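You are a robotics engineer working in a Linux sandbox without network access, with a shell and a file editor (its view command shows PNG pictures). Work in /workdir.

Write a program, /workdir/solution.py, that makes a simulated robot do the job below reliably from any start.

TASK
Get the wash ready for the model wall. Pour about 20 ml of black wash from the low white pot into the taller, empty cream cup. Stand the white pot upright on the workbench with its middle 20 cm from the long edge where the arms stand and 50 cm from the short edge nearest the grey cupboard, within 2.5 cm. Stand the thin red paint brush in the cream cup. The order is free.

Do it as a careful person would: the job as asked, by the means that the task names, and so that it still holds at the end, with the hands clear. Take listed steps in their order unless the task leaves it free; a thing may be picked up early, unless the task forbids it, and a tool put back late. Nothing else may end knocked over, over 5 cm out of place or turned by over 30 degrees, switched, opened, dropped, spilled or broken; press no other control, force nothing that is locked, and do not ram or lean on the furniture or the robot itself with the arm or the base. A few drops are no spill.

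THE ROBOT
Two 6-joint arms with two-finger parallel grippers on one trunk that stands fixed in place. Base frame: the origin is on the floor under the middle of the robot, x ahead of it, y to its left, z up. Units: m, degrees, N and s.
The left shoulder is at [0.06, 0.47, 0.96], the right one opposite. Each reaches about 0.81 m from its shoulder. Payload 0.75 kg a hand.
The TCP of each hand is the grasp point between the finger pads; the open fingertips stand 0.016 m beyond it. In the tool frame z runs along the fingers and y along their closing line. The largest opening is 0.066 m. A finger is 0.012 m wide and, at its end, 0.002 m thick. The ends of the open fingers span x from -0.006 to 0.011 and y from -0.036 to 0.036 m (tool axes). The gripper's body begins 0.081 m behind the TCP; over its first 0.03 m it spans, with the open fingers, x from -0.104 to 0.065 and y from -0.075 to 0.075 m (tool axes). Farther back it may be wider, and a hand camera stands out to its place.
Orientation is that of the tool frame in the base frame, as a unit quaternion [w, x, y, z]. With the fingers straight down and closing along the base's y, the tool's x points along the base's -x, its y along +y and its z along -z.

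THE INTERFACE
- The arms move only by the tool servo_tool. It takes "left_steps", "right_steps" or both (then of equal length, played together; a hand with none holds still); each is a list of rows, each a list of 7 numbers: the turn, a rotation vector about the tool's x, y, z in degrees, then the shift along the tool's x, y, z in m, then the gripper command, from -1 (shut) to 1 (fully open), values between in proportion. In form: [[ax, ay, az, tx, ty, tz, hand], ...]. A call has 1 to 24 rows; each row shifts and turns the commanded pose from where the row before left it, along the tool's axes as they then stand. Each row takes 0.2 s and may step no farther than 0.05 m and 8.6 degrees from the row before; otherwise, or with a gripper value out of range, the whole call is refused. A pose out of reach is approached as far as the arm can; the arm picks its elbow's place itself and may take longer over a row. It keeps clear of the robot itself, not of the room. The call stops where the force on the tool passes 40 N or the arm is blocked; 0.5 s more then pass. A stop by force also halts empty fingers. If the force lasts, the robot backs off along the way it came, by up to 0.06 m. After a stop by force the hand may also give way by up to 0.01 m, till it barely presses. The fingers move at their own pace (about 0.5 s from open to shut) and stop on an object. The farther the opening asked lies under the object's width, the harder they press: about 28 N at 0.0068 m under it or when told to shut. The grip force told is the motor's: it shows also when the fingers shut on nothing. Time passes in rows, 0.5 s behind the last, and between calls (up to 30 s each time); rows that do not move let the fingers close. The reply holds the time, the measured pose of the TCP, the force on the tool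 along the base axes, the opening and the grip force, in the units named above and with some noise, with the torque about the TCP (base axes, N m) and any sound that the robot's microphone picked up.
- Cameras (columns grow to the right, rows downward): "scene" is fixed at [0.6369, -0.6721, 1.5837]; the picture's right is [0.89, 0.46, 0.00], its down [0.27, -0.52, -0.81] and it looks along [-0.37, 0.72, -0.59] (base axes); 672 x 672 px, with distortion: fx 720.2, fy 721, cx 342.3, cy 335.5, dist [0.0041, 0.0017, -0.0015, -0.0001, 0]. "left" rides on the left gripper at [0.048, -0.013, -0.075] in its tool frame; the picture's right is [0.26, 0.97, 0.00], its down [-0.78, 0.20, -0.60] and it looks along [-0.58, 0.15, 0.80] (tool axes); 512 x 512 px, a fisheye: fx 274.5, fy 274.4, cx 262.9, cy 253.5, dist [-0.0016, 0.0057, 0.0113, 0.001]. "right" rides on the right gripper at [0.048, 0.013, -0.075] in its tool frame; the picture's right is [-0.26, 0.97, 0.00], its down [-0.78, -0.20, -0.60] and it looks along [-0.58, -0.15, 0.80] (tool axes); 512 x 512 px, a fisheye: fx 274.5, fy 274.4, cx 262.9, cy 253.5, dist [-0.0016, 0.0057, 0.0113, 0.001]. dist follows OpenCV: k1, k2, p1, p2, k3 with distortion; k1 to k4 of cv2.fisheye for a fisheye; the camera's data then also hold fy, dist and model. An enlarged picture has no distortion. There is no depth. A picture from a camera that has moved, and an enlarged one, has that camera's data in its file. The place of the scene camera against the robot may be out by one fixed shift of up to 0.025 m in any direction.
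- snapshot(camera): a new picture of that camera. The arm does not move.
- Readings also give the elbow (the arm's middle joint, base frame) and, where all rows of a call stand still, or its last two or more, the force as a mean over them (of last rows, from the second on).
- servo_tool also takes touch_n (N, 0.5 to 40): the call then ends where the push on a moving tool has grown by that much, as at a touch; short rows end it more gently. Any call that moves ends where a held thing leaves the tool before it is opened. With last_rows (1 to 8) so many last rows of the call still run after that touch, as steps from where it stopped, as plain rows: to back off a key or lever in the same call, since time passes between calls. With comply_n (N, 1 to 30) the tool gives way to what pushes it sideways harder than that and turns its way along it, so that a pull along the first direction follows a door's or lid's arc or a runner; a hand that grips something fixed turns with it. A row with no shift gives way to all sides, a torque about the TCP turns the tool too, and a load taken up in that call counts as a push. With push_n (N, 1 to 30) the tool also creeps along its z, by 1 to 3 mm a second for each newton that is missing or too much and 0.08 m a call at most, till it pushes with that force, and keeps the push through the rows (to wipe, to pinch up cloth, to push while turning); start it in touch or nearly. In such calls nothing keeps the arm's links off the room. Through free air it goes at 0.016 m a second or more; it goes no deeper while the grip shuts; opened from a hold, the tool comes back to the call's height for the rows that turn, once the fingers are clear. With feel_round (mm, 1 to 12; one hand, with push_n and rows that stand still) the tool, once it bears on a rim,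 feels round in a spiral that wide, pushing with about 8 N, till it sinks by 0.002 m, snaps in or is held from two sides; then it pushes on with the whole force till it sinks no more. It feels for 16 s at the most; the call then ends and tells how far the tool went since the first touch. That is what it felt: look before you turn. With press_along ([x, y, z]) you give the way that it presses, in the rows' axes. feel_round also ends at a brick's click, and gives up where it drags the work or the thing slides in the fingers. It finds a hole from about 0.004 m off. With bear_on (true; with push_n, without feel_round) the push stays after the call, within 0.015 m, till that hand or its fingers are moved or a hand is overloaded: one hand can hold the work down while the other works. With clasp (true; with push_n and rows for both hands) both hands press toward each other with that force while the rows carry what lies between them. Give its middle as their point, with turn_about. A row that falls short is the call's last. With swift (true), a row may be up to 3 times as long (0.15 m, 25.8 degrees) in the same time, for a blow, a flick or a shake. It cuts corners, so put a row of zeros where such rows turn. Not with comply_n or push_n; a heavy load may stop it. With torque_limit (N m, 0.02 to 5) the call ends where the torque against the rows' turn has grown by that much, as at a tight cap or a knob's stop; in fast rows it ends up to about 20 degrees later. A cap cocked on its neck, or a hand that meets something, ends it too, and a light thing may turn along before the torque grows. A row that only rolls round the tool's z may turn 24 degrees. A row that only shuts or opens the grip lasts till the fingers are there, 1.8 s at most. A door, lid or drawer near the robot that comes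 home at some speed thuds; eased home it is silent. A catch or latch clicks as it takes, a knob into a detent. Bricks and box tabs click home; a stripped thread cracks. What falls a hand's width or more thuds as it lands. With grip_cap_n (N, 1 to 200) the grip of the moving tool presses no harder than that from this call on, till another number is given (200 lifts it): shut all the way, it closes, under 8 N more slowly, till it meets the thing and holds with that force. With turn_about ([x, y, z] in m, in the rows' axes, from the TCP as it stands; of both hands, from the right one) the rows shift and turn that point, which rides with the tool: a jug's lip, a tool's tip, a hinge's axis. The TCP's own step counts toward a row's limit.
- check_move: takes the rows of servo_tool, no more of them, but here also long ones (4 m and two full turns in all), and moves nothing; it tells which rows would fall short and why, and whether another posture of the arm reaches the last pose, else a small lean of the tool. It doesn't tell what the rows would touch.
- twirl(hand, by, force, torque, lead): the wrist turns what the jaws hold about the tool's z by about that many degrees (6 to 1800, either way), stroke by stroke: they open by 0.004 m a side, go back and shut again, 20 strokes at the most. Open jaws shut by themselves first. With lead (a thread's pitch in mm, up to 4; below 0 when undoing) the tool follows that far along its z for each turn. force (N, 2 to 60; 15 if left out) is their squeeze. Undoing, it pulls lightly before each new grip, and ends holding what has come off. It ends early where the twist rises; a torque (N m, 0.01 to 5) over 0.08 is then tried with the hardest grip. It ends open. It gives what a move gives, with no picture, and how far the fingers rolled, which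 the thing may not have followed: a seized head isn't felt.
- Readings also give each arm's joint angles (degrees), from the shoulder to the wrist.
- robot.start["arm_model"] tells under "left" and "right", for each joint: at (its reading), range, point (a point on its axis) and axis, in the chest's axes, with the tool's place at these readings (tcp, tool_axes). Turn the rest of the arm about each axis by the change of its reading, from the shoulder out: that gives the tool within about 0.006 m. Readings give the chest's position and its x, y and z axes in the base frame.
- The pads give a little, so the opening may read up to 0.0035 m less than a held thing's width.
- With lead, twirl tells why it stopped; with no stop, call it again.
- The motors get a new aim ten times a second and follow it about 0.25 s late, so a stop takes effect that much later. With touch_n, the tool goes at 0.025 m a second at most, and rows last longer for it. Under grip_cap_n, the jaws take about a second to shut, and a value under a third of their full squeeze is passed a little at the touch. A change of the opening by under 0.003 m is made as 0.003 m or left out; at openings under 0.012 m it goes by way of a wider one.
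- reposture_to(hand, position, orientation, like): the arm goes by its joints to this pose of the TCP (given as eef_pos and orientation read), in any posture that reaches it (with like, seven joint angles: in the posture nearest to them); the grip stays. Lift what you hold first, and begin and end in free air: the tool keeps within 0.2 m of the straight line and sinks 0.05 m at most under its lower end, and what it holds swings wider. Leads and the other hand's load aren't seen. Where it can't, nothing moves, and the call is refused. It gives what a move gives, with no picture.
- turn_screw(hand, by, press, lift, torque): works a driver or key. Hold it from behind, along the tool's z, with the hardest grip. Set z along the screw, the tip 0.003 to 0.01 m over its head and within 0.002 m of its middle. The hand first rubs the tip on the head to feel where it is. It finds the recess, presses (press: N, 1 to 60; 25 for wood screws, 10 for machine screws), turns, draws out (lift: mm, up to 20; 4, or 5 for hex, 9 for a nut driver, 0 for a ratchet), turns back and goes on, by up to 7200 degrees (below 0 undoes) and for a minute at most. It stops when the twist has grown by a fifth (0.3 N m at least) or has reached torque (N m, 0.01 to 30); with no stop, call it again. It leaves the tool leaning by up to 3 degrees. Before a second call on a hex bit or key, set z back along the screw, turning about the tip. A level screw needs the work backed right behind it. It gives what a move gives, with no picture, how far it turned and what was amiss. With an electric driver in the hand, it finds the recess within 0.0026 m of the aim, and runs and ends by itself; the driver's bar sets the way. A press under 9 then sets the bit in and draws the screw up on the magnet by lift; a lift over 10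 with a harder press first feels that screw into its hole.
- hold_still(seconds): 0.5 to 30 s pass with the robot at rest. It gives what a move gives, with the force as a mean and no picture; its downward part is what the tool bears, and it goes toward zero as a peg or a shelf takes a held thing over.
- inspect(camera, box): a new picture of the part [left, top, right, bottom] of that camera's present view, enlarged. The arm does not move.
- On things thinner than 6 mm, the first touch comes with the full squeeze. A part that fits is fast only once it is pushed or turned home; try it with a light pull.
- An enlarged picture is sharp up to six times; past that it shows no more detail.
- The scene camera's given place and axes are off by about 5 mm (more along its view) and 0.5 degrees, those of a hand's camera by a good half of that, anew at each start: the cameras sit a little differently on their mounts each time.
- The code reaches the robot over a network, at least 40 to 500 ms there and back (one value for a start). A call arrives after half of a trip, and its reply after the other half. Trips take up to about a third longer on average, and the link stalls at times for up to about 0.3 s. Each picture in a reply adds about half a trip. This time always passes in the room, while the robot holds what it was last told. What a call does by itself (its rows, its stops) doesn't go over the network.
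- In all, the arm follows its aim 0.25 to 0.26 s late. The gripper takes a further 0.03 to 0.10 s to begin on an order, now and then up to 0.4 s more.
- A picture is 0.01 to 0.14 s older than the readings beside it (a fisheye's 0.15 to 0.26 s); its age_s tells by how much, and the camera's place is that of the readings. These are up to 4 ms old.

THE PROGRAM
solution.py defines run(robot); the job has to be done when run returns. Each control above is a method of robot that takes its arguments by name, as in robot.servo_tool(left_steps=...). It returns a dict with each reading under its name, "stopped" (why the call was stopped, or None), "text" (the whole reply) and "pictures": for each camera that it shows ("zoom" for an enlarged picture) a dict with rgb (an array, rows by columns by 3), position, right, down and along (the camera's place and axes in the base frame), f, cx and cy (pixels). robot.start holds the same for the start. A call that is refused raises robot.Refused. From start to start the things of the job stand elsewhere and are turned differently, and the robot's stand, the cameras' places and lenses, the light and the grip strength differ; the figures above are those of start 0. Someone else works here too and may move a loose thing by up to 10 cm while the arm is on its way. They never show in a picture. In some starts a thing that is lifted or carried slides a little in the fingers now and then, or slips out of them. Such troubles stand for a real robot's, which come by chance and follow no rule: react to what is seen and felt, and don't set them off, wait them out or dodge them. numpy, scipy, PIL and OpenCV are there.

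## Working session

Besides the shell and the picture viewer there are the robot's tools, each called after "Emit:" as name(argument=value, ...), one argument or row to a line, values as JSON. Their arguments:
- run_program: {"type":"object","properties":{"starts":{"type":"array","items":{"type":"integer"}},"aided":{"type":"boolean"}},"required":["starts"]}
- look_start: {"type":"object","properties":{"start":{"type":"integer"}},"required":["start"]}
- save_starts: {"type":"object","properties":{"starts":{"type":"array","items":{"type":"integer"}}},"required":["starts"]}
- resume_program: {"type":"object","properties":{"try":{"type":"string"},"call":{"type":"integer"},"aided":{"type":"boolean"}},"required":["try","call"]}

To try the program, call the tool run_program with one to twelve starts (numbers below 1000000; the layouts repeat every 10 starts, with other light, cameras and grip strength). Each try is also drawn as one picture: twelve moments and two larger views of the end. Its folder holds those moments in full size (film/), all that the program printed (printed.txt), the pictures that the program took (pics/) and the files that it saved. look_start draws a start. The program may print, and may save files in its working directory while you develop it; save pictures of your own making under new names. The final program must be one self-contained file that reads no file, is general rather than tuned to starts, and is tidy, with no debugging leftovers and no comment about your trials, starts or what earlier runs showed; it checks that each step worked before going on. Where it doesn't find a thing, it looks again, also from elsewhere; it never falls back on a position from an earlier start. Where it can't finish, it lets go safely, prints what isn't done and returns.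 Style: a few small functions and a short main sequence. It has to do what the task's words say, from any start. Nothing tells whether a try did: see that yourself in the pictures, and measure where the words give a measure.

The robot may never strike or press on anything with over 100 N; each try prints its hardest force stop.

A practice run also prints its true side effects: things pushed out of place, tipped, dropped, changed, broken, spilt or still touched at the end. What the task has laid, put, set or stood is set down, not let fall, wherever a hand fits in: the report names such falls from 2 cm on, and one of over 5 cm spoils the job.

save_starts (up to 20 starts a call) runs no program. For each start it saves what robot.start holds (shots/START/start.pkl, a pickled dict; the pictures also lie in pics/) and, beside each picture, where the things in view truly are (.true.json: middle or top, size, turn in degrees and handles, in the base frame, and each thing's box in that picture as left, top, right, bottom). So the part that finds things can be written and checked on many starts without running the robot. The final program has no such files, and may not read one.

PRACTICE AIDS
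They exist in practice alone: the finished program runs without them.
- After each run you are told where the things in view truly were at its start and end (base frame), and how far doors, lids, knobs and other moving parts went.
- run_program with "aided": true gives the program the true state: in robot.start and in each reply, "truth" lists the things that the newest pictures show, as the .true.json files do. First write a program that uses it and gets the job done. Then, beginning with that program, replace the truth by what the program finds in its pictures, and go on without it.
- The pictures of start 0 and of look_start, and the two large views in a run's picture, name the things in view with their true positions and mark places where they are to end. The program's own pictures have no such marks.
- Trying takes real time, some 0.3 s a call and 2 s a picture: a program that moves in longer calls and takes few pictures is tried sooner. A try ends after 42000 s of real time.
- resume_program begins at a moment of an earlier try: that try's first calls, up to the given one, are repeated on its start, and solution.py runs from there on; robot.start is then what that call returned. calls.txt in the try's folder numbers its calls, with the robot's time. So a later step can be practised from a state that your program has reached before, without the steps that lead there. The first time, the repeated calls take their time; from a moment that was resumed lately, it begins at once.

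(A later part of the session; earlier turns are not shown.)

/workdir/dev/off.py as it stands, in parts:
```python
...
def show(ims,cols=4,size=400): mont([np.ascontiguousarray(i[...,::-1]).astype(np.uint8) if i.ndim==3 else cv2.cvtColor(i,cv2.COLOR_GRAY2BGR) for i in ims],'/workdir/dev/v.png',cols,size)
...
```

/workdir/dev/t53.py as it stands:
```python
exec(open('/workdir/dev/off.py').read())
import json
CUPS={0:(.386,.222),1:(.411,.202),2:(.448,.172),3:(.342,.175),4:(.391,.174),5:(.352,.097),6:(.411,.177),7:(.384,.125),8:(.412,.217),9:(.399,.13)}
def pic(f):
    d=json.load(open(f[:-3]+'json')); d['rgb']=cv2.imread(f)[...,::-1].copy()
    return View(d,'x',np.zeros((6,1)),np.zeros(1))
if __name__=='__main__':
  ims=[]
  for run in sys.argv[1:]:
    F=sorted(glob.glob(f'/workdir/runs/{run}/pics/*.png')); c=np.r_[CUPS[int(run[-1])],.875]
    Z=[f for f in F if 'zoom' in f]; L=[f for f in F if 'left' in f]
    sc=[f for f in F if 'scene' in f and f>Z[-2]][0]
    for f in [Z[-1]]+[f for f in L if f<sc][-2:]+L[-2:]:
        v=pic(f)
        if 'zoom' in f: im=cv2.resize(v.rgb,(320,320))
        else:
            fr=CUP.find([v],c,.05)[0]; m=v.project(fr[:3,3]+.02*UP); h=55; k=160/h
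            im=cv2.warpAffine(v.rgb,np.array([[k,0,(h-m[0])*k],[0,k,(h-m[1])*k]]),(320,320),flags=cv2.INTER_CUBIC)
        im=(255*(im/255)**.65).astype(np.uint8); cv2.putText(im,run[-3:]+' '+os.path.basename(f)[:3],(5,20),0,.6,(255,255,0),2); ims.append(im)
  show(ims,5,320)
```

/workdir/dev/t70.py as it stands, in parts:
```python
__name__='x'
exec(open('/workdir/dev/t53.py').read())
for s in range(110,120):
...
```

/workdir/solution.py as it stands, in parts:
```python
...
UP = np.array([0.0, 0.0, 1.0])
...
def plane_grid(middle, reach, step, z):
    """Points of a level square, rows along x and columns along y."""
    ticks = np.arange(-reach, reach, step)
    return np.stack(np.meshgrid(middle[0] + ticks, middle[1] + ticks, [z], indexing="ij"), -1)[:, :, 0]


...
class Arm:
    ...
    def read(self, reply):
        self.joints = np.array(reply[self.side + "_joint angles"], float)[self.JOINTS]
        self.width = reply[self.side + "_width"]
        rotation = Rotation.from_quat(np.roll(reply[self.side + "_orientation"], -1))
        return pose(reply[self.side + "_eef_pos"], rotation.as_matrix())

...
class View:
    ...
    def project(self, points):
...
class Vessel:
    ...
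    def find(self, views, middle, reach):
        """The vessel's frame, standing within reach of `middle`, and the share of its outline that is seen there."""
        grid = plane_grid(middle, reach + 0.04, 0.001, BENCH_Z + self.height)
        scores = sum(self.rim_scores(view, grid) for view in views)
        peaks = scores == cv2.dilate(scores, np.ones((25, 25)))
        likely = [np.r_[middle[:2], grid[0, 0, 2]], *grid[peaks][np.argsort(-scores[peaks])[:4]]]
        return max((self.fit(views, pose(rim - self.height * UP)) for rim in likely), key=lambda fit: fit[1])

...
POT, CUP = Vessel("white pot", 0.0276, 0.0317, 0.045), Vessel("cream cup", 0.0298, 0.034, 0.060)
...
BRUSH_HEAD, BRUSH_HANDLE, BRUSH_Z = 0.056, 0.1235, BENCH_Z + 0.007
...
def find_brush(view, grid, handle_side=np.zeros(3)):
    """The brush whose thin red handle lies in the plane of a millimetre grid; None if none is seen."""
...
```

Emit:
run_program(
  starts=[120,121,122,123,124,125,126,127,128,129],
)

```text
start 120: the program ran to its end; ended at 466 s after 229 calls; force stops 0; side effects: none; picture: runs/039_start120/film.png
truly, at the start (base frame, m): wash pot middle [0.532, 0.222, 0.883], turned 133.0 degrees; mixing cup middle [0.386, 0.222, 0.89], turned -102.0 degrees; workbench top [0.75, -0.09, 0.86], turned 90.0 degrees; red paint brush middle [0.359, -0.132, 0.867], turned 91.0 degrees; lid middle [0.4, 0.35, 0.953], turned 65.0 degrees; lid middle [0.408, 0.408, 0.953], turned 77.0 degrees; lid middle [0.4, 0.466, 0.953], turned 89.0 degrees; black paint bottle middle [0.4, 0.35, 0.909], turned 65.0 degrees; white paint bottle middle [0.408, 0.408, 0.909], turned 77.0 degrees; dryer speed switch middle [0.487, -0.376, 0.91], slid to 0.0 (shut 0.0, open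 0.02); lid middle [0.408, 0.524, 0.953], turned 101.0 degrees; grey paint bottle middle [0.4, 0.466, 0.909], turned 89.0 degrees; dryer heat switch middle [0.481, -0.324, 0.902], slid to 0.01 (shut 0.0, open 0.02); hair dryer middle [0.537, -0.369, 0.9], turned 6.0 degrees; lid middle [0.4, 0.582, 0.953], turned 113.0 degrees; umber paint bottle middle [0.408, 0.524, 0.909], turned 101.0 degrees
truly, at the end (base frame, m): wash pot middle [0.55, 0.247, 0.883], turned 117.0 degrees; mixing cup middle [0.384, 0.226, 0.89], turned -106.0 degrees; workbench top [0.75, -0.09, 0.86], turned 90.0 degrees; red paint brush middle [0.417, 0.217, 0.931], turned 167.0 degrees; lid middle [0.408, 0.408, 0.953], turned 77.0 degrees; lid middle [0.4, 0.35, 0.953], turned 65.0 degrees; lid middle [0.4, 0.466, 0.953], turned 89.0 degrees; lid middle [0.408, 0.524, 0.953], turned 101.0 degrees; white paint bottle middle [0.408, 0.408, 0.909], turned 77.0 degrees; black paint bottle middle [0.4, 0.35, 0.909], turned 65.0 degrees; grey paint bottle middle [0.4, 0.466, 0.909], turned 89.0 degrees; lid middle [0.4, 0.582, 0.953], turned 113.0 degrees; umber paint bottle middle [0.408, 0.524, 0.909], turned 101.0 degrees; dryer speed switch middle [0.487, -0.376, 0.91], slid to 0.0 (shut 0.0, open 0.02); ochre paint bottle middle [0.4, 0.582, 0.909], turned 113.0 degrees; dryer heat switch middle [0.481, -0.324, 0.902], slid to 0.01 (shut 0.0, open 0.02)
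truly, parts that move: dryer speed switch slides from 0 (shut) to 20 (open) mm: 0 at the start, 0 to 0 on the way, 0 at the end; dryer heat switch slides from 0 (shut) to 20 (open) mm: 10 at the start, 10 to 10 on the way, 10 at the end; water spray bottle trigger turns from 0 (shut) to 20 (open) degrees: -0 at the start, -0 to -0 on the way, -0 at the end
By their levels, the pot has given 20 ml and the cup holds 22 ml.
stand_brush: the brush is not where it was

start 121: the program ran to its end; ended at 390 s after 211 calls; force stops 0; side effects: none; picture: runs/039_start121/film.png
truly, at the start (base frame, m): wash pot middle [0.632, 0.251, 0.883], turned -136.0 degrees; mixing cup middle [0.411, 0.202, 0.89], turned 54.0 degrees; workbench top [0.75, -0.09, 0.86], turned 90.0 degrees; red paint brush middle [0.359, -0.132, 0.867], turned 91.0 degrees; lid middle [0.4, 0.35, 0.953], turned 65.0 degrees; lid middle [0.408, 0.408, 0.953], turned 77.0 degrees; black paint bottle middle [0.4, 0.35, 0.909], turned 65.0 degrees; dryer speed switch middle [0.487, -0.376, 0.91], slid to 0.0 (shut 0.0, open 0.02); dryer heat switch middle [0.481, -0.324, 0.902], slid to 0.01 (shut 0.0, open 0.02); hair dryer middle [0.537, -0.369, 0.9], turned 6.0 degrees; white paint bottle middle [0.408, 0.408, 0.909], turned 77.0 degrees; grey paint bottle middle [0.4, 0.466, 0.909], turned 89.0 degrees; long palette middle [0.443, 0.084, 0.864], turned 90.0 degrees; small model wall middle [0.52, 0.38, 0.889], turned -84.0 degrees; umber paint bottle middle [0.408, 0.524, 0.909], turned 101.0 degrees; hair dryer cord middle [0.62, -0.572, 0.892]
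truly, at the end (base frame, m): wash pot middle [0.55, 0.246, 0.883], turned -126.0 degrees; mixing cup middle [0.409, 0.205, 0.89], turned 49.0 degrees; workbench top [0.75, -0.09, 0.86], turned 90.0 degrees; red paint brush middle [0.442, 0.197, 0.931], turned 168.0 degrees; lid middle [0.408, 0.408, 0.953], turned 77.0 degrees; lid middle [0.4, 0.35, 0.953], turned 65.0 degrees; lid middle [0.4, 0.466, 0.953], turned 89.0 degrees; lid middle [0.408, 0.524, 0.953], turned 101.0 degrees; white paint bottle middle [0.408, 0.408, 0.909], turned 77.0 degrees; black paint bottle middle [0.4, 0.35, 0.909], turned 65.0 degrees; grey paint bottle middle [0.4, 0.466, 0.909], turned 89.0 degrees; lid middle [0.4, 0.582, 0.953], turned 113.0 degrees; umber paint bottle middle [0.408, 0.524, 0.909], turned 101.0 degrees; dryer speed switch middle [0.487, -0.376, 0.91], slid to 0.0 (shut 0.0, open 0.02); dryer heat switch middle [0.481, -0.324, 0.902], slid to 0.01 (shut 0.0, open 0.02); ochre paint bottle middle [0.4, 0.582, 0.909], turned 113.0 degrees
truly, parts that move: dryer speed switch slides from 0 (shut) to 20 (open) mm: 0 at the start, 0 to 0 on the way, 0 at the end; dryer heat switch slides from 0 (shut) to 20 (open) mm: 10 at the start, 10 to 10 on the way, 10 at the end; water spray bottle trigger turns from 0 (shut) to 20 (open) degrees: -0 at the start, -0 to -0 on the way, -0 at the end
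By their levels, the pot has given 20 ml and the cup holds 21 ml.

start 122: the program ran to its end; ended at 463 s after 209 calls; force stops 0; side effects: none; picture: runs/039_start122/film.png
truly, at the start (base frame, m): wash pot middle [0.645, 0.276, 0.883], turned 95.0 degrees; mixing cup middle [0.448, 0.172, 0.89], turned -75.0 degrees; workbench top [0.75, -0.09, 0.86], turned 90.0 degrees; red paint brush middle [0.359, -0.132, 0.867], turned 91.0 degrees; lid middle [0.4, 0.35, 0.953], turned 65.0 degrees; lid middle [0.408, 0.408, 0.953], turned 77.0 degrees; black paint bottle middle [0.4, 0.35, 0.909], turned 65.0 degrees; lid middle [0.4, 0.466, 0.953], turned 89.0 degrees; white paint bottle middle [0.408, 0.408, 0.909], turned 77.0 degrees; model wall middle [0.456, -0.05, 0.895], turned 137.0 degrees; grey paint bottle middle [0.4, 0.466, 0.909], turned 89.0 degrees; lid middle [0.408, 0.524, 0.953], turned 101.0 degrees; small model wall middle [0.52, 0.38, 0.889], turned -84.0 degrees; cracked wall end middle [0.503, -0.095, 0.88], turned 137.0 degrees; long palette middle [0.443, 0.084, 0.864], turned 90.0 degrees; square palette middle [0.498, 0.012, 0.864], turned 90.0 degrees
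truly, at the end (base frame, m): wash pot middle [0.548, 0.239, 0.883], turned 77.0 degrees; mixing cup middle [0.446, 0.175, 0.89], turned -80.0 degrees; workbench top [0.75, -0.09, 0.86], turned 90.0 degrees; red paint brush middle [0.438, 0.208, 0.931], turned -68.0 degrees; lid middle [0.408, 0.408, 0.953], turned 77.0 degrees; lid middle [0.4, 0.35, 0.953], turned 65.0 degrees; lid middle [0.4, 0.466, 0.953], turned 89.0 degrees; lid middle [0.408, 0.524, 0.953], turned 101.0 degrees; white paint bottle middle [0.408, 0.408, 0.909], turned 77.0 degrees; black paint bottle middle [0.4, 0.35, 0.909], turned 65.0 degrees; grey paint bottle middle [0.4, 0.466, 0.909], turned 89.0 degrees; lid middle [0.4, 0.582, 0.953], turned 113.0 degrees; umber paint bottle middle [0.408, 0.524, 0.909], turned 101.0 degrees; dryer speed switch middle [0.487, -0.376, 0.91], slid to 0.0 (shut 0.0, open 0.02); ochre paint bottle middle [0.4, 0.582, 0.909], turned 113.0 degrees; dryer heat switch middle [0.481, -0.324, 0.902], slid to 0.01 (shut 0.0, open 0.02)
truly, parts that move: dryer heat switch slides from 0 (shut) to 20 (open) mm: 10 at the start, 10 to 10 on the way, 10 at the end; dryer speed switch slides from 0 (shut) to 20 (open) mm: 0 at the start, 0 to 0 on the way, 0 at the end; water spray bottle trigger turns from 0 (shut) to 20 (open) degrees: -0 at the start, -0 to -0 on the way, -0 at the end
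By their levels, the pot has given 22 ml and the cup holds 18 ml.

start 123: the program ran to its end; ended at 403 s after 210 calls; force stops 0; side effects: none; picture: runs/039_start123/film.png
truly, at the start (base frame, m): wash pot middle [0.693, 0.221, 0.883], turned -21.0 degrees; mixing cup middle [0.342, 0.175, 0.89], turned -173.0 degrees; workbench top [0.7, -0.14, 0.86], turned 90.0 degrees; red paint brush middle [0.309, -0.182, 0.867], turned 91.0 degrees; lid middle [0.35, 0.3, 0.953], turned 65.0 degrees; lid middle [0.358, 0.358, 0.953], turned 77.0 degrees; lid middle [0.35, 0.416, 0.953], turned 89.0 degrees; black paint bottle middle [0.35, 0.3, 0.909], turned 65.0 degrees; white paint bottle middle [0.358, 0.358, 0.909], turned 77.0 degrees; dryer speed switch middle [0.437, -0.426, 0.91], slid to 0.0 (shut 0.0, open 0.02); lid middle [0.358, 0.474, 0.953], turned 101.0 degrees; grey paint bottle middle [0.35, 0.416, 0.909], turned 89.0 degrees; dryer heat switch middle [0.431, -0.374, 0.902], slid to 0.01 (shut 0.0, open 0.02); hair dryer middle [0.487, -0.419, 0.9], turned 6.0 degrees; small model wall middle [0.47, 0.33, 0.889], turned -84.0 degrees; umber paint bottle middle [0.358, 0.474, 0.909], turned 101.0 degrees
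truly, at the end (base frame, m): wash pot middle [0.506, 0.201, 0.883], turned -41.0 degrees; mixing cup middle [0.342, 0.178, 0.89], turned -175.0 degrees; workbench top [0.7, -0.14, 0.86], turned 90.0 degrees; red paint brush middle [0.376, 0.181, 0.93], turned -174.0 degrees; lid middle [0.35, 0.416, 0.953], turned 89.0 degrees; lid middle [0.358, 0.358, 0.953], turned 77.0 degrees; lid middle [0.358, 0.474, 0.953], turned 101.0 degrees; lid middle [0.35, 0.3, 0.953], turned 65.0 degrees; lid middle [0.35, 0.532, 0.953], turned 113.0 degrees; grey paint bottle middle [0.35, 0.416, 0.909], turned 89.0 degrees; white paint bottle middle [0.358, 0.358, 0.909], turned 77.0 degrees; umber paint bottle middle [0.358, 0.474, 0.909], turned 101.0 degrees; black paint bottle middle [0.35, 0.3, 0.909], turned 65.0 degrees; dryer speed switch middle [0.437, -0.426, 0.91], slid to 0.0 (shut 0.0, open 0.02); ochre paint bottle middle [0.35, 0.532, 0.909], turned 113.0 degrees; dryer heat switch middle [0.431, -0.374, 0.902], slid to 0.01 (shut 0.0, open 0.02)
truly, parts that move: dryer speed switch slides from 0 (shut) to 20 (open) mm: 0 at the start, 0 to 0 on the way, 0 at the end; dryer heat switch slides from 0 (shut) to 20 (open) mm: 10 at the start, 10 to 10 on the way, 10 at the end; water spray bottle trigger turns from 0 (shut) to 20 (open) degrees: -0 at the start, -0 to -0 on the way, -0 at the end
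By their levels, the pot has given 20 ml and the cup holds 20 ml.

start 124: the program ran to its end; ended at 416 s after 210 calls; force stops 0; side effects: none; picture: runs/039_start124/film.png
truly, at the start (base frame, m): wash pot middle [0.655, 0.2, 0.883], turned -74.0 degrees; mixing cup middle [0.391, 0.174, 0.89], turned -106.0 degrees; workbench top [0.7, -0.14, 0.86], turned 90.0 degrees; red paint brush middle [0.309, -0.182, 0.867], turned 91.0 degrees; lid middle [0.35, 0.3, 0.953], turned 65.0 degrees; lid middle [0.358, 0.358, 0.953], turned 77.0 degrees; black paint bottle middle [0.35, 0.3, 0.909], turned 65.0 degrees; lid middle [0.35, 0.416, 0.953], turned 89.0 degrees; dryer speed switch middle [0.437, -0.426, 0.91], slid to 0.0 (shut 0.0, open 0.02); white paint bottle middle [0.358, 0.358, 0.909], turned 77.0 degrees; dryer heat switch middle [0.431, -0.374, 0.902], slid to 0.01 (shut 0.0, open 0.02); hair dryer middle [0.487, -0.419, 0.9], turned 6.0 degrees; grey paint bottle middle [0.35, 0.416, 0.909], turned 89.0 degrees; foam offcut middle [0.33, 0.082, 0.861], turned 140.0 degrees; lid middle [0.358, 0.474, 0.953], turned 101.0 degrees; small model wall middle [0.47, 0.33, 0.889], turned -84.0 degrees
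truly, at the end (base frame, m): wash pot middle [0.502, 0.195, 0.883], turned -132.0 degrees; mixing cup middle [0.39, 0.176, 0.89], turned -110.0 degrees; workbench top [0.7, -0.14, 0.86], turned 90.0 degrees; red paint brush middle [0.423, 0.186, 0.931], turned -168.0 degrees; lid middle [0.35, 0.416, 0.953], turned 89.0 degrees; lid middle [0.358, 0.358, 0.953], turned 77.0 degrees; lid middle [0.358, 0.474, 0.953], turned 101.0 degrees; lid middle [0.35, 0.3, 0.953], turned 65.0 degrees; lid middle [0.35, 0.532, 0.953], turned 113.0 degrees; grey paint bottle middle [0.35, 0.416, 0.909], turned 89.0 degrees; white paint bottle middle [0.358, 0.358, 0.909], turned 77.0 degrees; umber paint bottle middle [0.358, 0.474, 0.909], turned 101.0 degrees; black paint bottle middle [0.35, 0.3, 0.909], turned 65.0 degrees; ochre paint bottle middle [0.35, 0.532, 0.909], turned 113.0 degrees; dryer speed switch middle [0.437, -0.426, 0.91], slid to 0.0 (shut 0.0, open 0.02); dryer heat switch middle [0.431, -0.374, 0.902], slid to 0.01 (shut 0.0, open 0.02)
truly, parts that move: dryer speed switch slides from 0 (shut) to 20 (open) mm: 0 at the start, 0 to 0 on the way, 0 at the end; dryer heat switch slides from 0 (shut) to 20 (open) mm: 10 at the start, 10 to 10 on the way, 10 at the end; water spray bottle trigger turns from 0 (shut) to 20 (open) degrees: -0 at the start, -0 to -0 on the way, -0 at the end
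By their levels, the pot has given 20 ml and the cup holds 21 ml.

start 125: the program ran to its end; ended at 412 s after 209 calls; force stops 0; side effects: none; picture: runs/039_start125/film.png
truly, at the start (base frame, m): wash pot middle [0.493, 0.172, 0.883], turned 98.0 degrees; mixing cup middle [0.352, 0.097, 0.89], turned -19.0 degrees; workbench top [0.7, -0.19, 0.86], turned 90.0 degrees; red paint brush middle [0.309, -0.232, 0.867], turned 91.0 degrees; lid middle [0.35, 0.25, 0.953], turned 65.0 degrees; lid middle [0.358, 0.308, 0.953], turned 77.0 degrees; black paint bottle middle [0.35, 0.25, 0.909], turned 65.0 degrees; lid middle [0.35, 0.366, 0.953], turned 89.0 degrees; white paint bottle middle [0.358, 0.308, 0.909], turned 77.0 degrees; model wall middle [0.406, -0.15, 0.895], turned 137.0 degrees; grey paint bottle middle [0.35, 0.366, 0.909], turned 89.0 degrees; lid middle [0.358, 0.424, 0.953], turned 101.0 degrees; long palette middle [0.393, -0.016, 0.864], turned 90.0 degrees; foam offcut middle [0.33, 0.032, 0.861], turned 140.0 degrees; small model wall middle [0.47, 0.28, 0.889], turned -84.0 degrees; square palette middle [0.448, -0.088, 0.864], turned 90.0 degrees
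truly, at the end (base frame, m): wash pot middle [0.499, 0.152, 0.883], turned 92.0 degrees; mixing cup middle [0.35, 0.099, 0.89], turned -26.0 degrees; workbench top [0.7, -0.19, 0.86], turned 90.0 degrees; red paint brush middle [0.334, 0.129, 0.931], turned -57.0 degrees; lid middle [0.35, 0.366, 0.953], turned 89.0 degrees; lid middle [0.358, 0.424, 0.953], turned 101.0 degrees; lid middle [0.358, 0.308, 0.953], turned 77.0 degrees; lid middle [0.35, 0.25, 0.953], turned 65.0 degrees; grey paint bottle middle [0.35, 0.366, 0.909], turned 89.0 degrees; umber paint bottle middle [0.358, 0.424, 0.909], turned 101.0 degrees; ochre paint bottle middle [0.35, 0.482, 0.909], turned 113.0 degrees; white paint bottle middle [0.358, 0.308, 0.909], turned 77.0 degrees; dryer heat switch middle [0.431, -0.424, 0.902], slid to 0.01 (shut 0.0, open 0.02); dryer speed switch middle [0.437, -0.476, 0.91], slid to 0.0 (shut 0.0, open 0.02); black paint bottle middle [0.35, 0.25, 0.909], turned 65.0 degrees; hair dryer middle [0.487, -0.469, 0.9], turned 6.0 degrees
truly, parts that move: dryer heat switch slides from 0 (shut) to 20 (open) mm: 10 at the start, 10 to 10 on the way, 10 at the end; dryer speed switch slides from 0 (shut) to 20 (open) mm: 0 at the start, 0 to 0 on the way, 0 at the end; water spray bottle trigger turns from 0 (shut) to 20 (open) degrees: -0 at the start, -0 to -0 on the way, -0 at the end
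By their levels, the pot has given 20 ml and the cup holds 21 ml.

start 126: the program ran to its end; ended at 467 s after 208 calls; force stops 0; side effects: none; picture: runs/039_start126/film.png
truly, at the start (base frame, m): wash pot middle [0.682, 0.235, 0.883], turned 115.0 degrees; mixing cup middle [0.411, 0.177, 0.89], turned 26.0 degrees; workbench top [0.75, -0.14, 0.86], turned 90.0 degrees; red paint brush middle [0.359, -0.182, 0.867], turned 91.0 degrees; lid middle [0.4, 0.3, 0.953], turned 65.0 degrees; lid middle [0.408, 0.358, 0.953], turned 77.0 degrees; black paint bottle middle [0.4, 0.3, 0.909], turned 65.0 degrees; lid middle [0.4, 0.416, 0.953], turned 89.0 degrees; white paint bottle middle [0.408, 0.358, 0.909], turned 77.0 degrees; dryer speed switch middle [0.487, -0.426, 0.91], slid to 0.0 (shut 0.0, open 0.02); grey paint bottle middle [0.4, 0.416, 0.909], turned 89.0 degrees; dryer heat switch middle [0.481, -0.374, 0.902], slid to 0.01 (shut 0.0, open 0.02); lid middle [0.408, 0.474, 0.953], turned 101.0 degrees; hair dryer middle [0.537, -0.419, 0.9], turned 6.0 degrees; long palette middle [0.443, 0.034, 0.864], turned 90.0 degrees; small model wall middle [0.52, 0.33, 0.889], turned -84.0 degrees
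truly, at the end (base frame, m): wash pot middle [0.554, 0.198, 0.883], turned 115.0 degrees; mixing cup middle [0.409, 0.179, 0.89], turned 23.0 degrees; workbench top [0.75, -0.14, 0.86], turned 90.0 degrees; red paint brush middle [0.442, 0.188, 0.931], turned -173.0 degrees; lid middle [0.4, 0.416, 0.953], turned 89.0 degrees; lid middle [0.408, 0.358, 0.953], turned 77.0 degrees; lid middle [0.408, 0.474, 0.953], turned 101.0 degrees; lid middle [0.4, 0.3, 0.953], turned 65.0 degrees; lid middle [0.4, 0.532, 0.953], turned 113.0 degrees; grey paint bottle middle [0.4, 0.416, 0.909], turned 89.0 degrees; white paint bottle middle [0.408, 0.358, 0.909], turned 77.0 degrees; umber paint bottle middle [0.408, 0.474, 0.909], turned 101.0 degrees; black paint bottle middle [0.4, 0.3, 0.909], turned 65.0 degrees; ochre paint bottle middle [0.4, 0.532, 0.909], turned 113.0 degrees; dryer speed switch middle [0.487, -0.426, 0.91], slid to 0.0 (shut 0.0, open 0.02); dryer heat switch middle [0.481, -0.374, 0.902], slid to 0.01 (shut 0.0, open 0.02)
truly, parts that move: dryer speed switch slides from 0 (shut) to 20 (open) mm: 0 at the start, 0 to 0 on the way, 0 at the end; dryer heat switch slides from 0 (shut) to 20 (open) mm: 10 at the start, 10 to 10 on the way, 10 at the end; water spray bottle trigger turns from 0 (shut) to 20 (open) degrees: -0 at the start, -0 to -0 on the way, -0 at the end
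By their levels, the pot has given 20 ml and the cup holds 20 ml.

start 127: the program ran to its end; ended at 400 s after 206 calls; force stops 0; side effects: none; picture: runs/039_start127/film.png
truly, at the start (base frame, m): wash pot middle [0.665, 0.197, 0.883], turned 14.0 degrees; mixing cup middle [0.384, 0.125, 0.89], turned 167.0 degrees; workbench top [0.7, -0.14, 0.86], turned 90.0 degrees; red paint brush middle [0.309, -0.182, 0.867], turned 91.0 degrees; lid middle [0.35, 0.3, 0.953], turned 65.0 degrees; lid middle [0.358, 0.358, 0.953], turned 77.0 degrees; model wall middle [0.406, -0.1, 0.895], turned 137.0 degrees; black paint bottle middle [0.35, 0.3, 0.909], turned 65.0 degrees; lid middle [0.35, 0.416, 0.953], turned 89.0 degrees; long palette middle [0.393, 0.034, 0.864], turned 90.0 degrees; white paint bottle middle [0.358, 0.358, 0.909], turned 77.0 degrees; cracked wall end middle [0.453, -0.145, 0.88], turned 137.0 degrees; square palette middle [0.448, -0.038, 0.864], turned 90.0 degrees; grey paint bottle middle [0.35, 0.416, 0.909], turned 89.0 degrees; lid middle [0.358, 0.474, 0.953], turned 101.0 degrees; rinse tin middle [0.528, 0.015, 0.901], turned 90.0 degrees
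truly, at the end (base frame, m): wash pot middle [0.504, 0.193, 0.883], turned 7.0 degrees; mixing cup middle [0.382, 0.128, 0.89], turned 160.0 degrees; workbench top [0.7, -0.14, 0.86], turned 90.0 degrees; red paint brush middle [0.369, 0.161, 0.931], turned -60.0 degrees; lid middle [0.35, 0.416, 0.953], turned 89.0 degrees; lid middle [0.358, 0.358, 0.953], turned 77.0 degrees; lid middle [0.358, 0.474, 0.953], turned 101.0 degrees; lid middle [0.35, 0.3, 0.953], turned 65.0 degrees; lid middle [0.35, 0.532, 0.953], turned 113.0 degrees; grey paint bottle middle [0.35, 0.416, 0.909], turned 89.0 degrees; white paint bottle middle [0.358, 0.358, 0.909], turned 77.0 degrees; umber paint bottle middle [0.358, 0.474, 0.909], turned 101.0 degrees; black paint bottle middle [0.35, 0.3, 0.909], turned 65.0 degrees; dryer speed switch middle [0.437, -0.426, 0.91], slid to 0.0 (shut 0.0, open 0.02); ochre paint bottle middle [0.35, 0.532, 0.909], turned 113.0 degrees; dryer heat switch middle [0.431, -0.374, 0.902], slid to 0.01 (shut 0.0, open 0.02)
truly, parts that move: dryer heat switch slides from 0 (shut) to 20 (open) mm: 10 at the start, 10 to 10 on the way, 10 at the end; dryer speed switch slides from 0 (shut) to 20 (open) mm: 0 at the start, 0 to 0 on the way, 0 at the end; water spray bottle trigger turns from 0 (shut) to 20 (open) degrees: -0 at the start, -0 to -0 on the way, -0 at the end
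By their levels, the pot has given 20 ml and the cup holds 17 ml.

start 128: the program ran to its end; ended at 414 s after 210 calls; force stops 0; side effects: none; picture: runs/039_start128/film.png
truly, at the start (base frame, m): wash pot middle [0.622, 0.187, 0.883], turned -21.0 degrees; mixing cup middle [0.412, 0.217, 0.89], turned 106.0 degrees; workbench top [0.75, -0.14, 0.86], turned 90.0 degrees; red paint brush middle [0.359, -0.182, 0.867], turned 91.0 degrees; lid middle [0.4, 0.3, 0.953], turned 65.0 degrees; lid middle [0.408, 0.358, 0.953], turned 77.0 degrees; black paint bottle middle [0.4, 0.3, 0.909], turned 65.0 degrees; lid middle [0.4, 0.416, 0.953], turned 89.0 degrees; white paint bottle middle [0.408, 0.358, 0.909], turned 77.0 degrees; dryer speed switch middle [0.487, -0.426, 0.91], slid to 0.0 (shut 0.0, open 0.02); grey paint bottle middle [0.4, 0.416, 0.909], turned 89.0 degrees; dryer heat switch middle [0.481, -0.374, 0.902], slid to 0.01 (shut 0.0, open 0.02); lid middle [0.408, 0.474, 0.953], turned 101.0 degrees; hair dryer middle [0.537, -0.419, 0.9], turned 6.0 degrees; long palette middle [0.443, 0.034, 0.864], turned 90.0 degrees; small model wall middle [0.52, 0.33, 0.889], turned -84.0 degrees
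truly, at the end (base frame, m): wash pot middle [0.552, 0.201, 0.883], turned -43.0 degrees; mixing cup middle [0.412, 0.219, 0.89], turned 100.0 degrees; workbench top [0.75, -0.14, 0.86], turned 90.0 degrees; red paint brush middle [0.445, 0.21, 0.931], turned 165.0 degrees; lid middle [0.4, 0.416, 0.953], turned 89.0 degrees; lid middle [0.408, 0.358, 0.953], turned 77.0 degrees; lid middle [0.408, 0.474, 0.953], turned 101.0 degrees; lid middle [0.4, 0.3, 0.953], turned 65.0 degrees; lid middle [0.4, 0.532, 0.953], turned 113.0 degrees; grey paint bottle middle [0.4, 0.416, 0.909], turned 89.0 degrees; white paint bottle middle [0.408, 0.358, 0.909], turned 77.0 degrees; umber paint bottle middle [0.408, 0.474, 0.909], turned 101.0 degrees; black paint bottle middle [0.4, 0.3, 0.909], turned 65.0 degrees; ochre paint bottle middle [0.4, 0.532, 0.909], turned 113.0 degrees; dryer speed switch middle [0.487, -0.426, 0.91], slid to 0.0 (shut 0.0, open 0.02); dryer heat switch middle [0.481, -0.374, 0.902], slid to 0.01 (shut 0.0, open 0.02)
truly, parts that move: dryer speed switch slides from 0 (shut) to 20 (open) mm: 0 at the start, 0 to 0 on the way, 0 at the end; dryer heat switch slides from 0 (shut) to 20 (open) mm: 10 at the start, 10 to 10 on the way, 10 at the end; water spray bottle trigger turns from 0 (shut) to 20 (open) degrees: -0 at the start, -0 to -0 on the way, -0 at the end
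By their levels, the pot has given 19 ml and the cup holds 20 ml.

start 129: the program ran to its end; ended at 431 s after 210 calls; force stops 0; side effects: none; picture: runs/039_start129/film.png
truly, at the start (base frame, m): wash pot middle [0.633, 0.138, 0.883], turned -40.0 degrees; mixing cup middle [0.399, 0.13, 0.89], turned -34.0 degrees; workbench top [0.75, -0.19, 0.86], turned 90.0 degrees; red paint brush middle [0.359, -0.232, 0.867], turned 91.0 degrees; lid middle [0.4, 0.25, 0.953], turned 65.0 degrees; lid middle [0.408, 0.308, 0.953], turned 77.0 degrees; black paint bottle middle [0.4, 0.25, 0.909], turned 65.0 degrees; lid middle [0.4, 0.366, 0.953], turned 89.0 degrees; white paint bottle middle [0.408, 0.308, 0.909], turned 77.0 degrees; grey paint bottle middle [0.4, 0.366, 0.909], turned 89.0 degrees; model wall middle [0.456, -0.15, 0.895], turned 137.0 degrees; lid middle [0.408, 0.424, 0.953], turned 101.0 degrees; long palette middle [0.443, -0.016, 0.864], turned 90.0 degrees; small model wall middle [0.52, 0.28, 0.889], turned -84.0 degrees; umber paint bottle middle [0.408, 0.424, 0.909], turned 101.0 degrees; square palette middle [0.498, -0.088, 0.864], turned 90.0 degrees
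truly, at the end (base frame, m): wash pot middle [0.553, 0.15, 0.883], turned -31.0 degrees; mixing cup middle [0.397, 0.133, 0.89], turned -43.0 degrees; workbench top [0.75, -0.19, 0.86], turned 90.0 degrees; red paint brush middle [0.383, 0.165, 0.931], turned -63.0 degrees; lid middle [0.4, 0.366, 0.953], turned 89.0 degrees; lid middle [0.408, 0.424, 0.953], turned 101.0 degrees; lid middle [0.4, 0.482, 0.953], turned 113.0 degrees; lid middle [0.408, 0.308, 0.953], turned 77.0 degrees; lid middle [0.4, 0.25, 0.953], turned 65.0 degrees; grey paint bottle middle [0.4, 0.366, 0.909], turned 89.0 degrees; umber paint bottle middle [0.408, 0.424, 0.909], turned 101.0 degrees; ochre paint bottle middle [0.4, 0.482, 0.909], turned 113.0 degrees; white paint bottle middle [0.408, 0.308, 0.909], turned 77.0 degrees; black paint bottle middle [0.4, 0.25, 0.909], turned 65.0 degrees; dryer heat switch middle [0.481, -0.424, 0.902], slid to 0.01 (shut 0.0, open 0.02); dryer speed switch middle [0.487, -0.476, 0.91], slid to 0.0 (shut 0.0, open 0.02)
truly, parts that move: dryer heat switch slides from 0 (shut) to 20 (open) mm: 10 at the start, 10 to 10 on the way, 10 at the end; dryer speed switch slides from 0 (shut) to 20 (open) mm: 0 at the start, 0 to 0 on the way, 0 at the end; water spray bottle trigger turns from 0 (shut) to 20 (open) degrees: -0 at the start, -0 to -0 on the way, -0 at the end
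By their levels, the pot has given 21 ml and the cup holds 21 ml.
```

```bash
cd /workdir; cat > dev/t72.py <<'EOF'
__name__='x'
exec(open('/workdir/dev/t53.py').read())
for f in sorted(glob.glob('/workdir/runs/039_start120/pics/*scene.png'))[-2:]:
    b=find_brush(pic(f),plane_grid((0.6,0.0),0.5,0.001,BRUSH_Z)); print(120,f[-13:],b and (b.tip+.09*b.along).round(3))
ims=[]
for s in range(120,130):
    for f in sorted(glob.glob(f'/workdir/runs/039_start{s}/pics/*left.png'))[-2:]:
        v=pic(f); fr=CUP.find([v],np.r_[CUPS[s%10],.86],.05)[0]; m=v.project(fr[:3,3]+.05*UP); h=115; k=160/h
        im=cv2.warpAffine(v.rgb,np.array([[k,0,(h-m[0])*k],[0,k,(h-m[1])*k]]),(320,320),flags=cv2.INTER_CUBIC)[::-1,::-1]
        im=np.ascontiguousarray((255*(im/255)**.7).astype(np.uint8)); cv2.putText(im,str(s),(5,18),0,.6,(255,255,0),2); ims.append(im)
show(ims,5,320)
EOF
OMP_NUM_THREADS=1 python3 dev/t72.py; cmp solution.py runs/039_start129/solution.py && echo "solution.py is the file that ran"
```

```text
120 187_scene.png [ 0.353 -0.144  0.867]
120 209_scene.png [ 0.348 -0.077  0.867]
solution.py is the file that ran
```

View /workdir/dev/v.png

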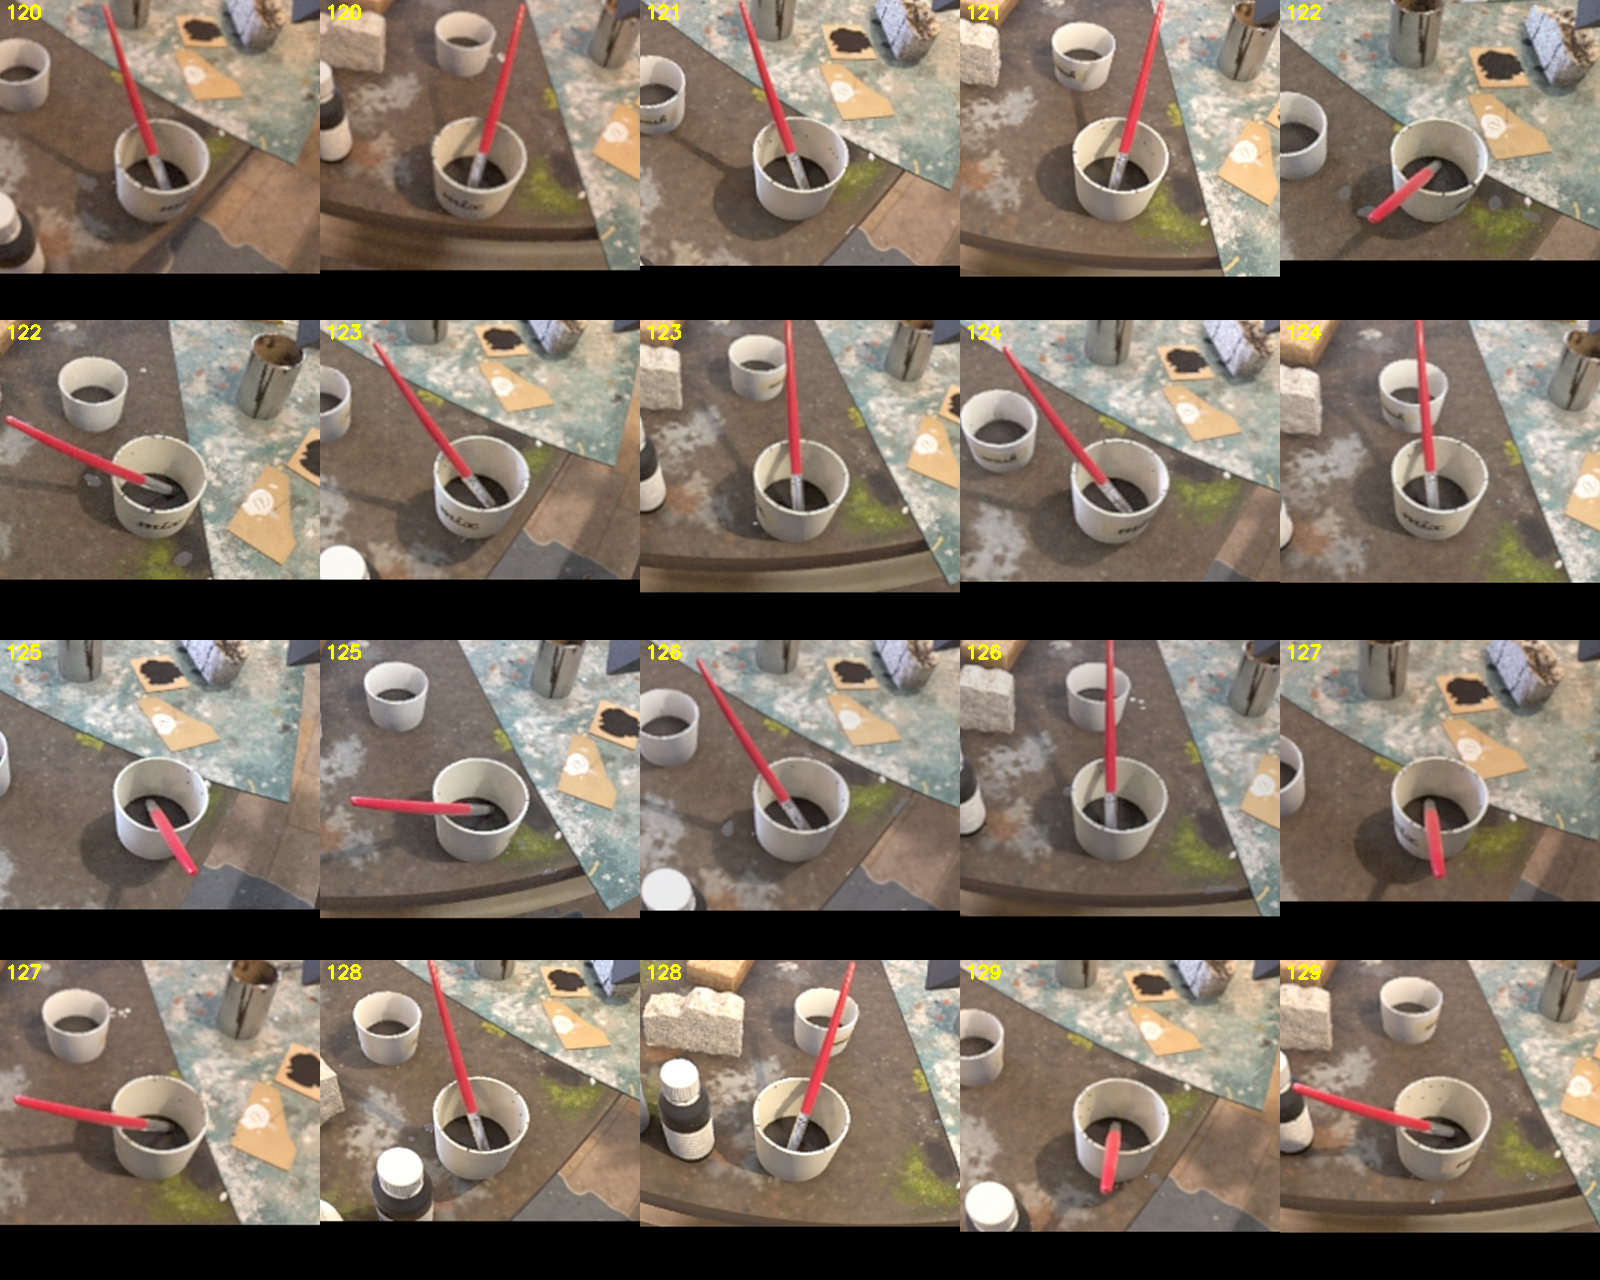

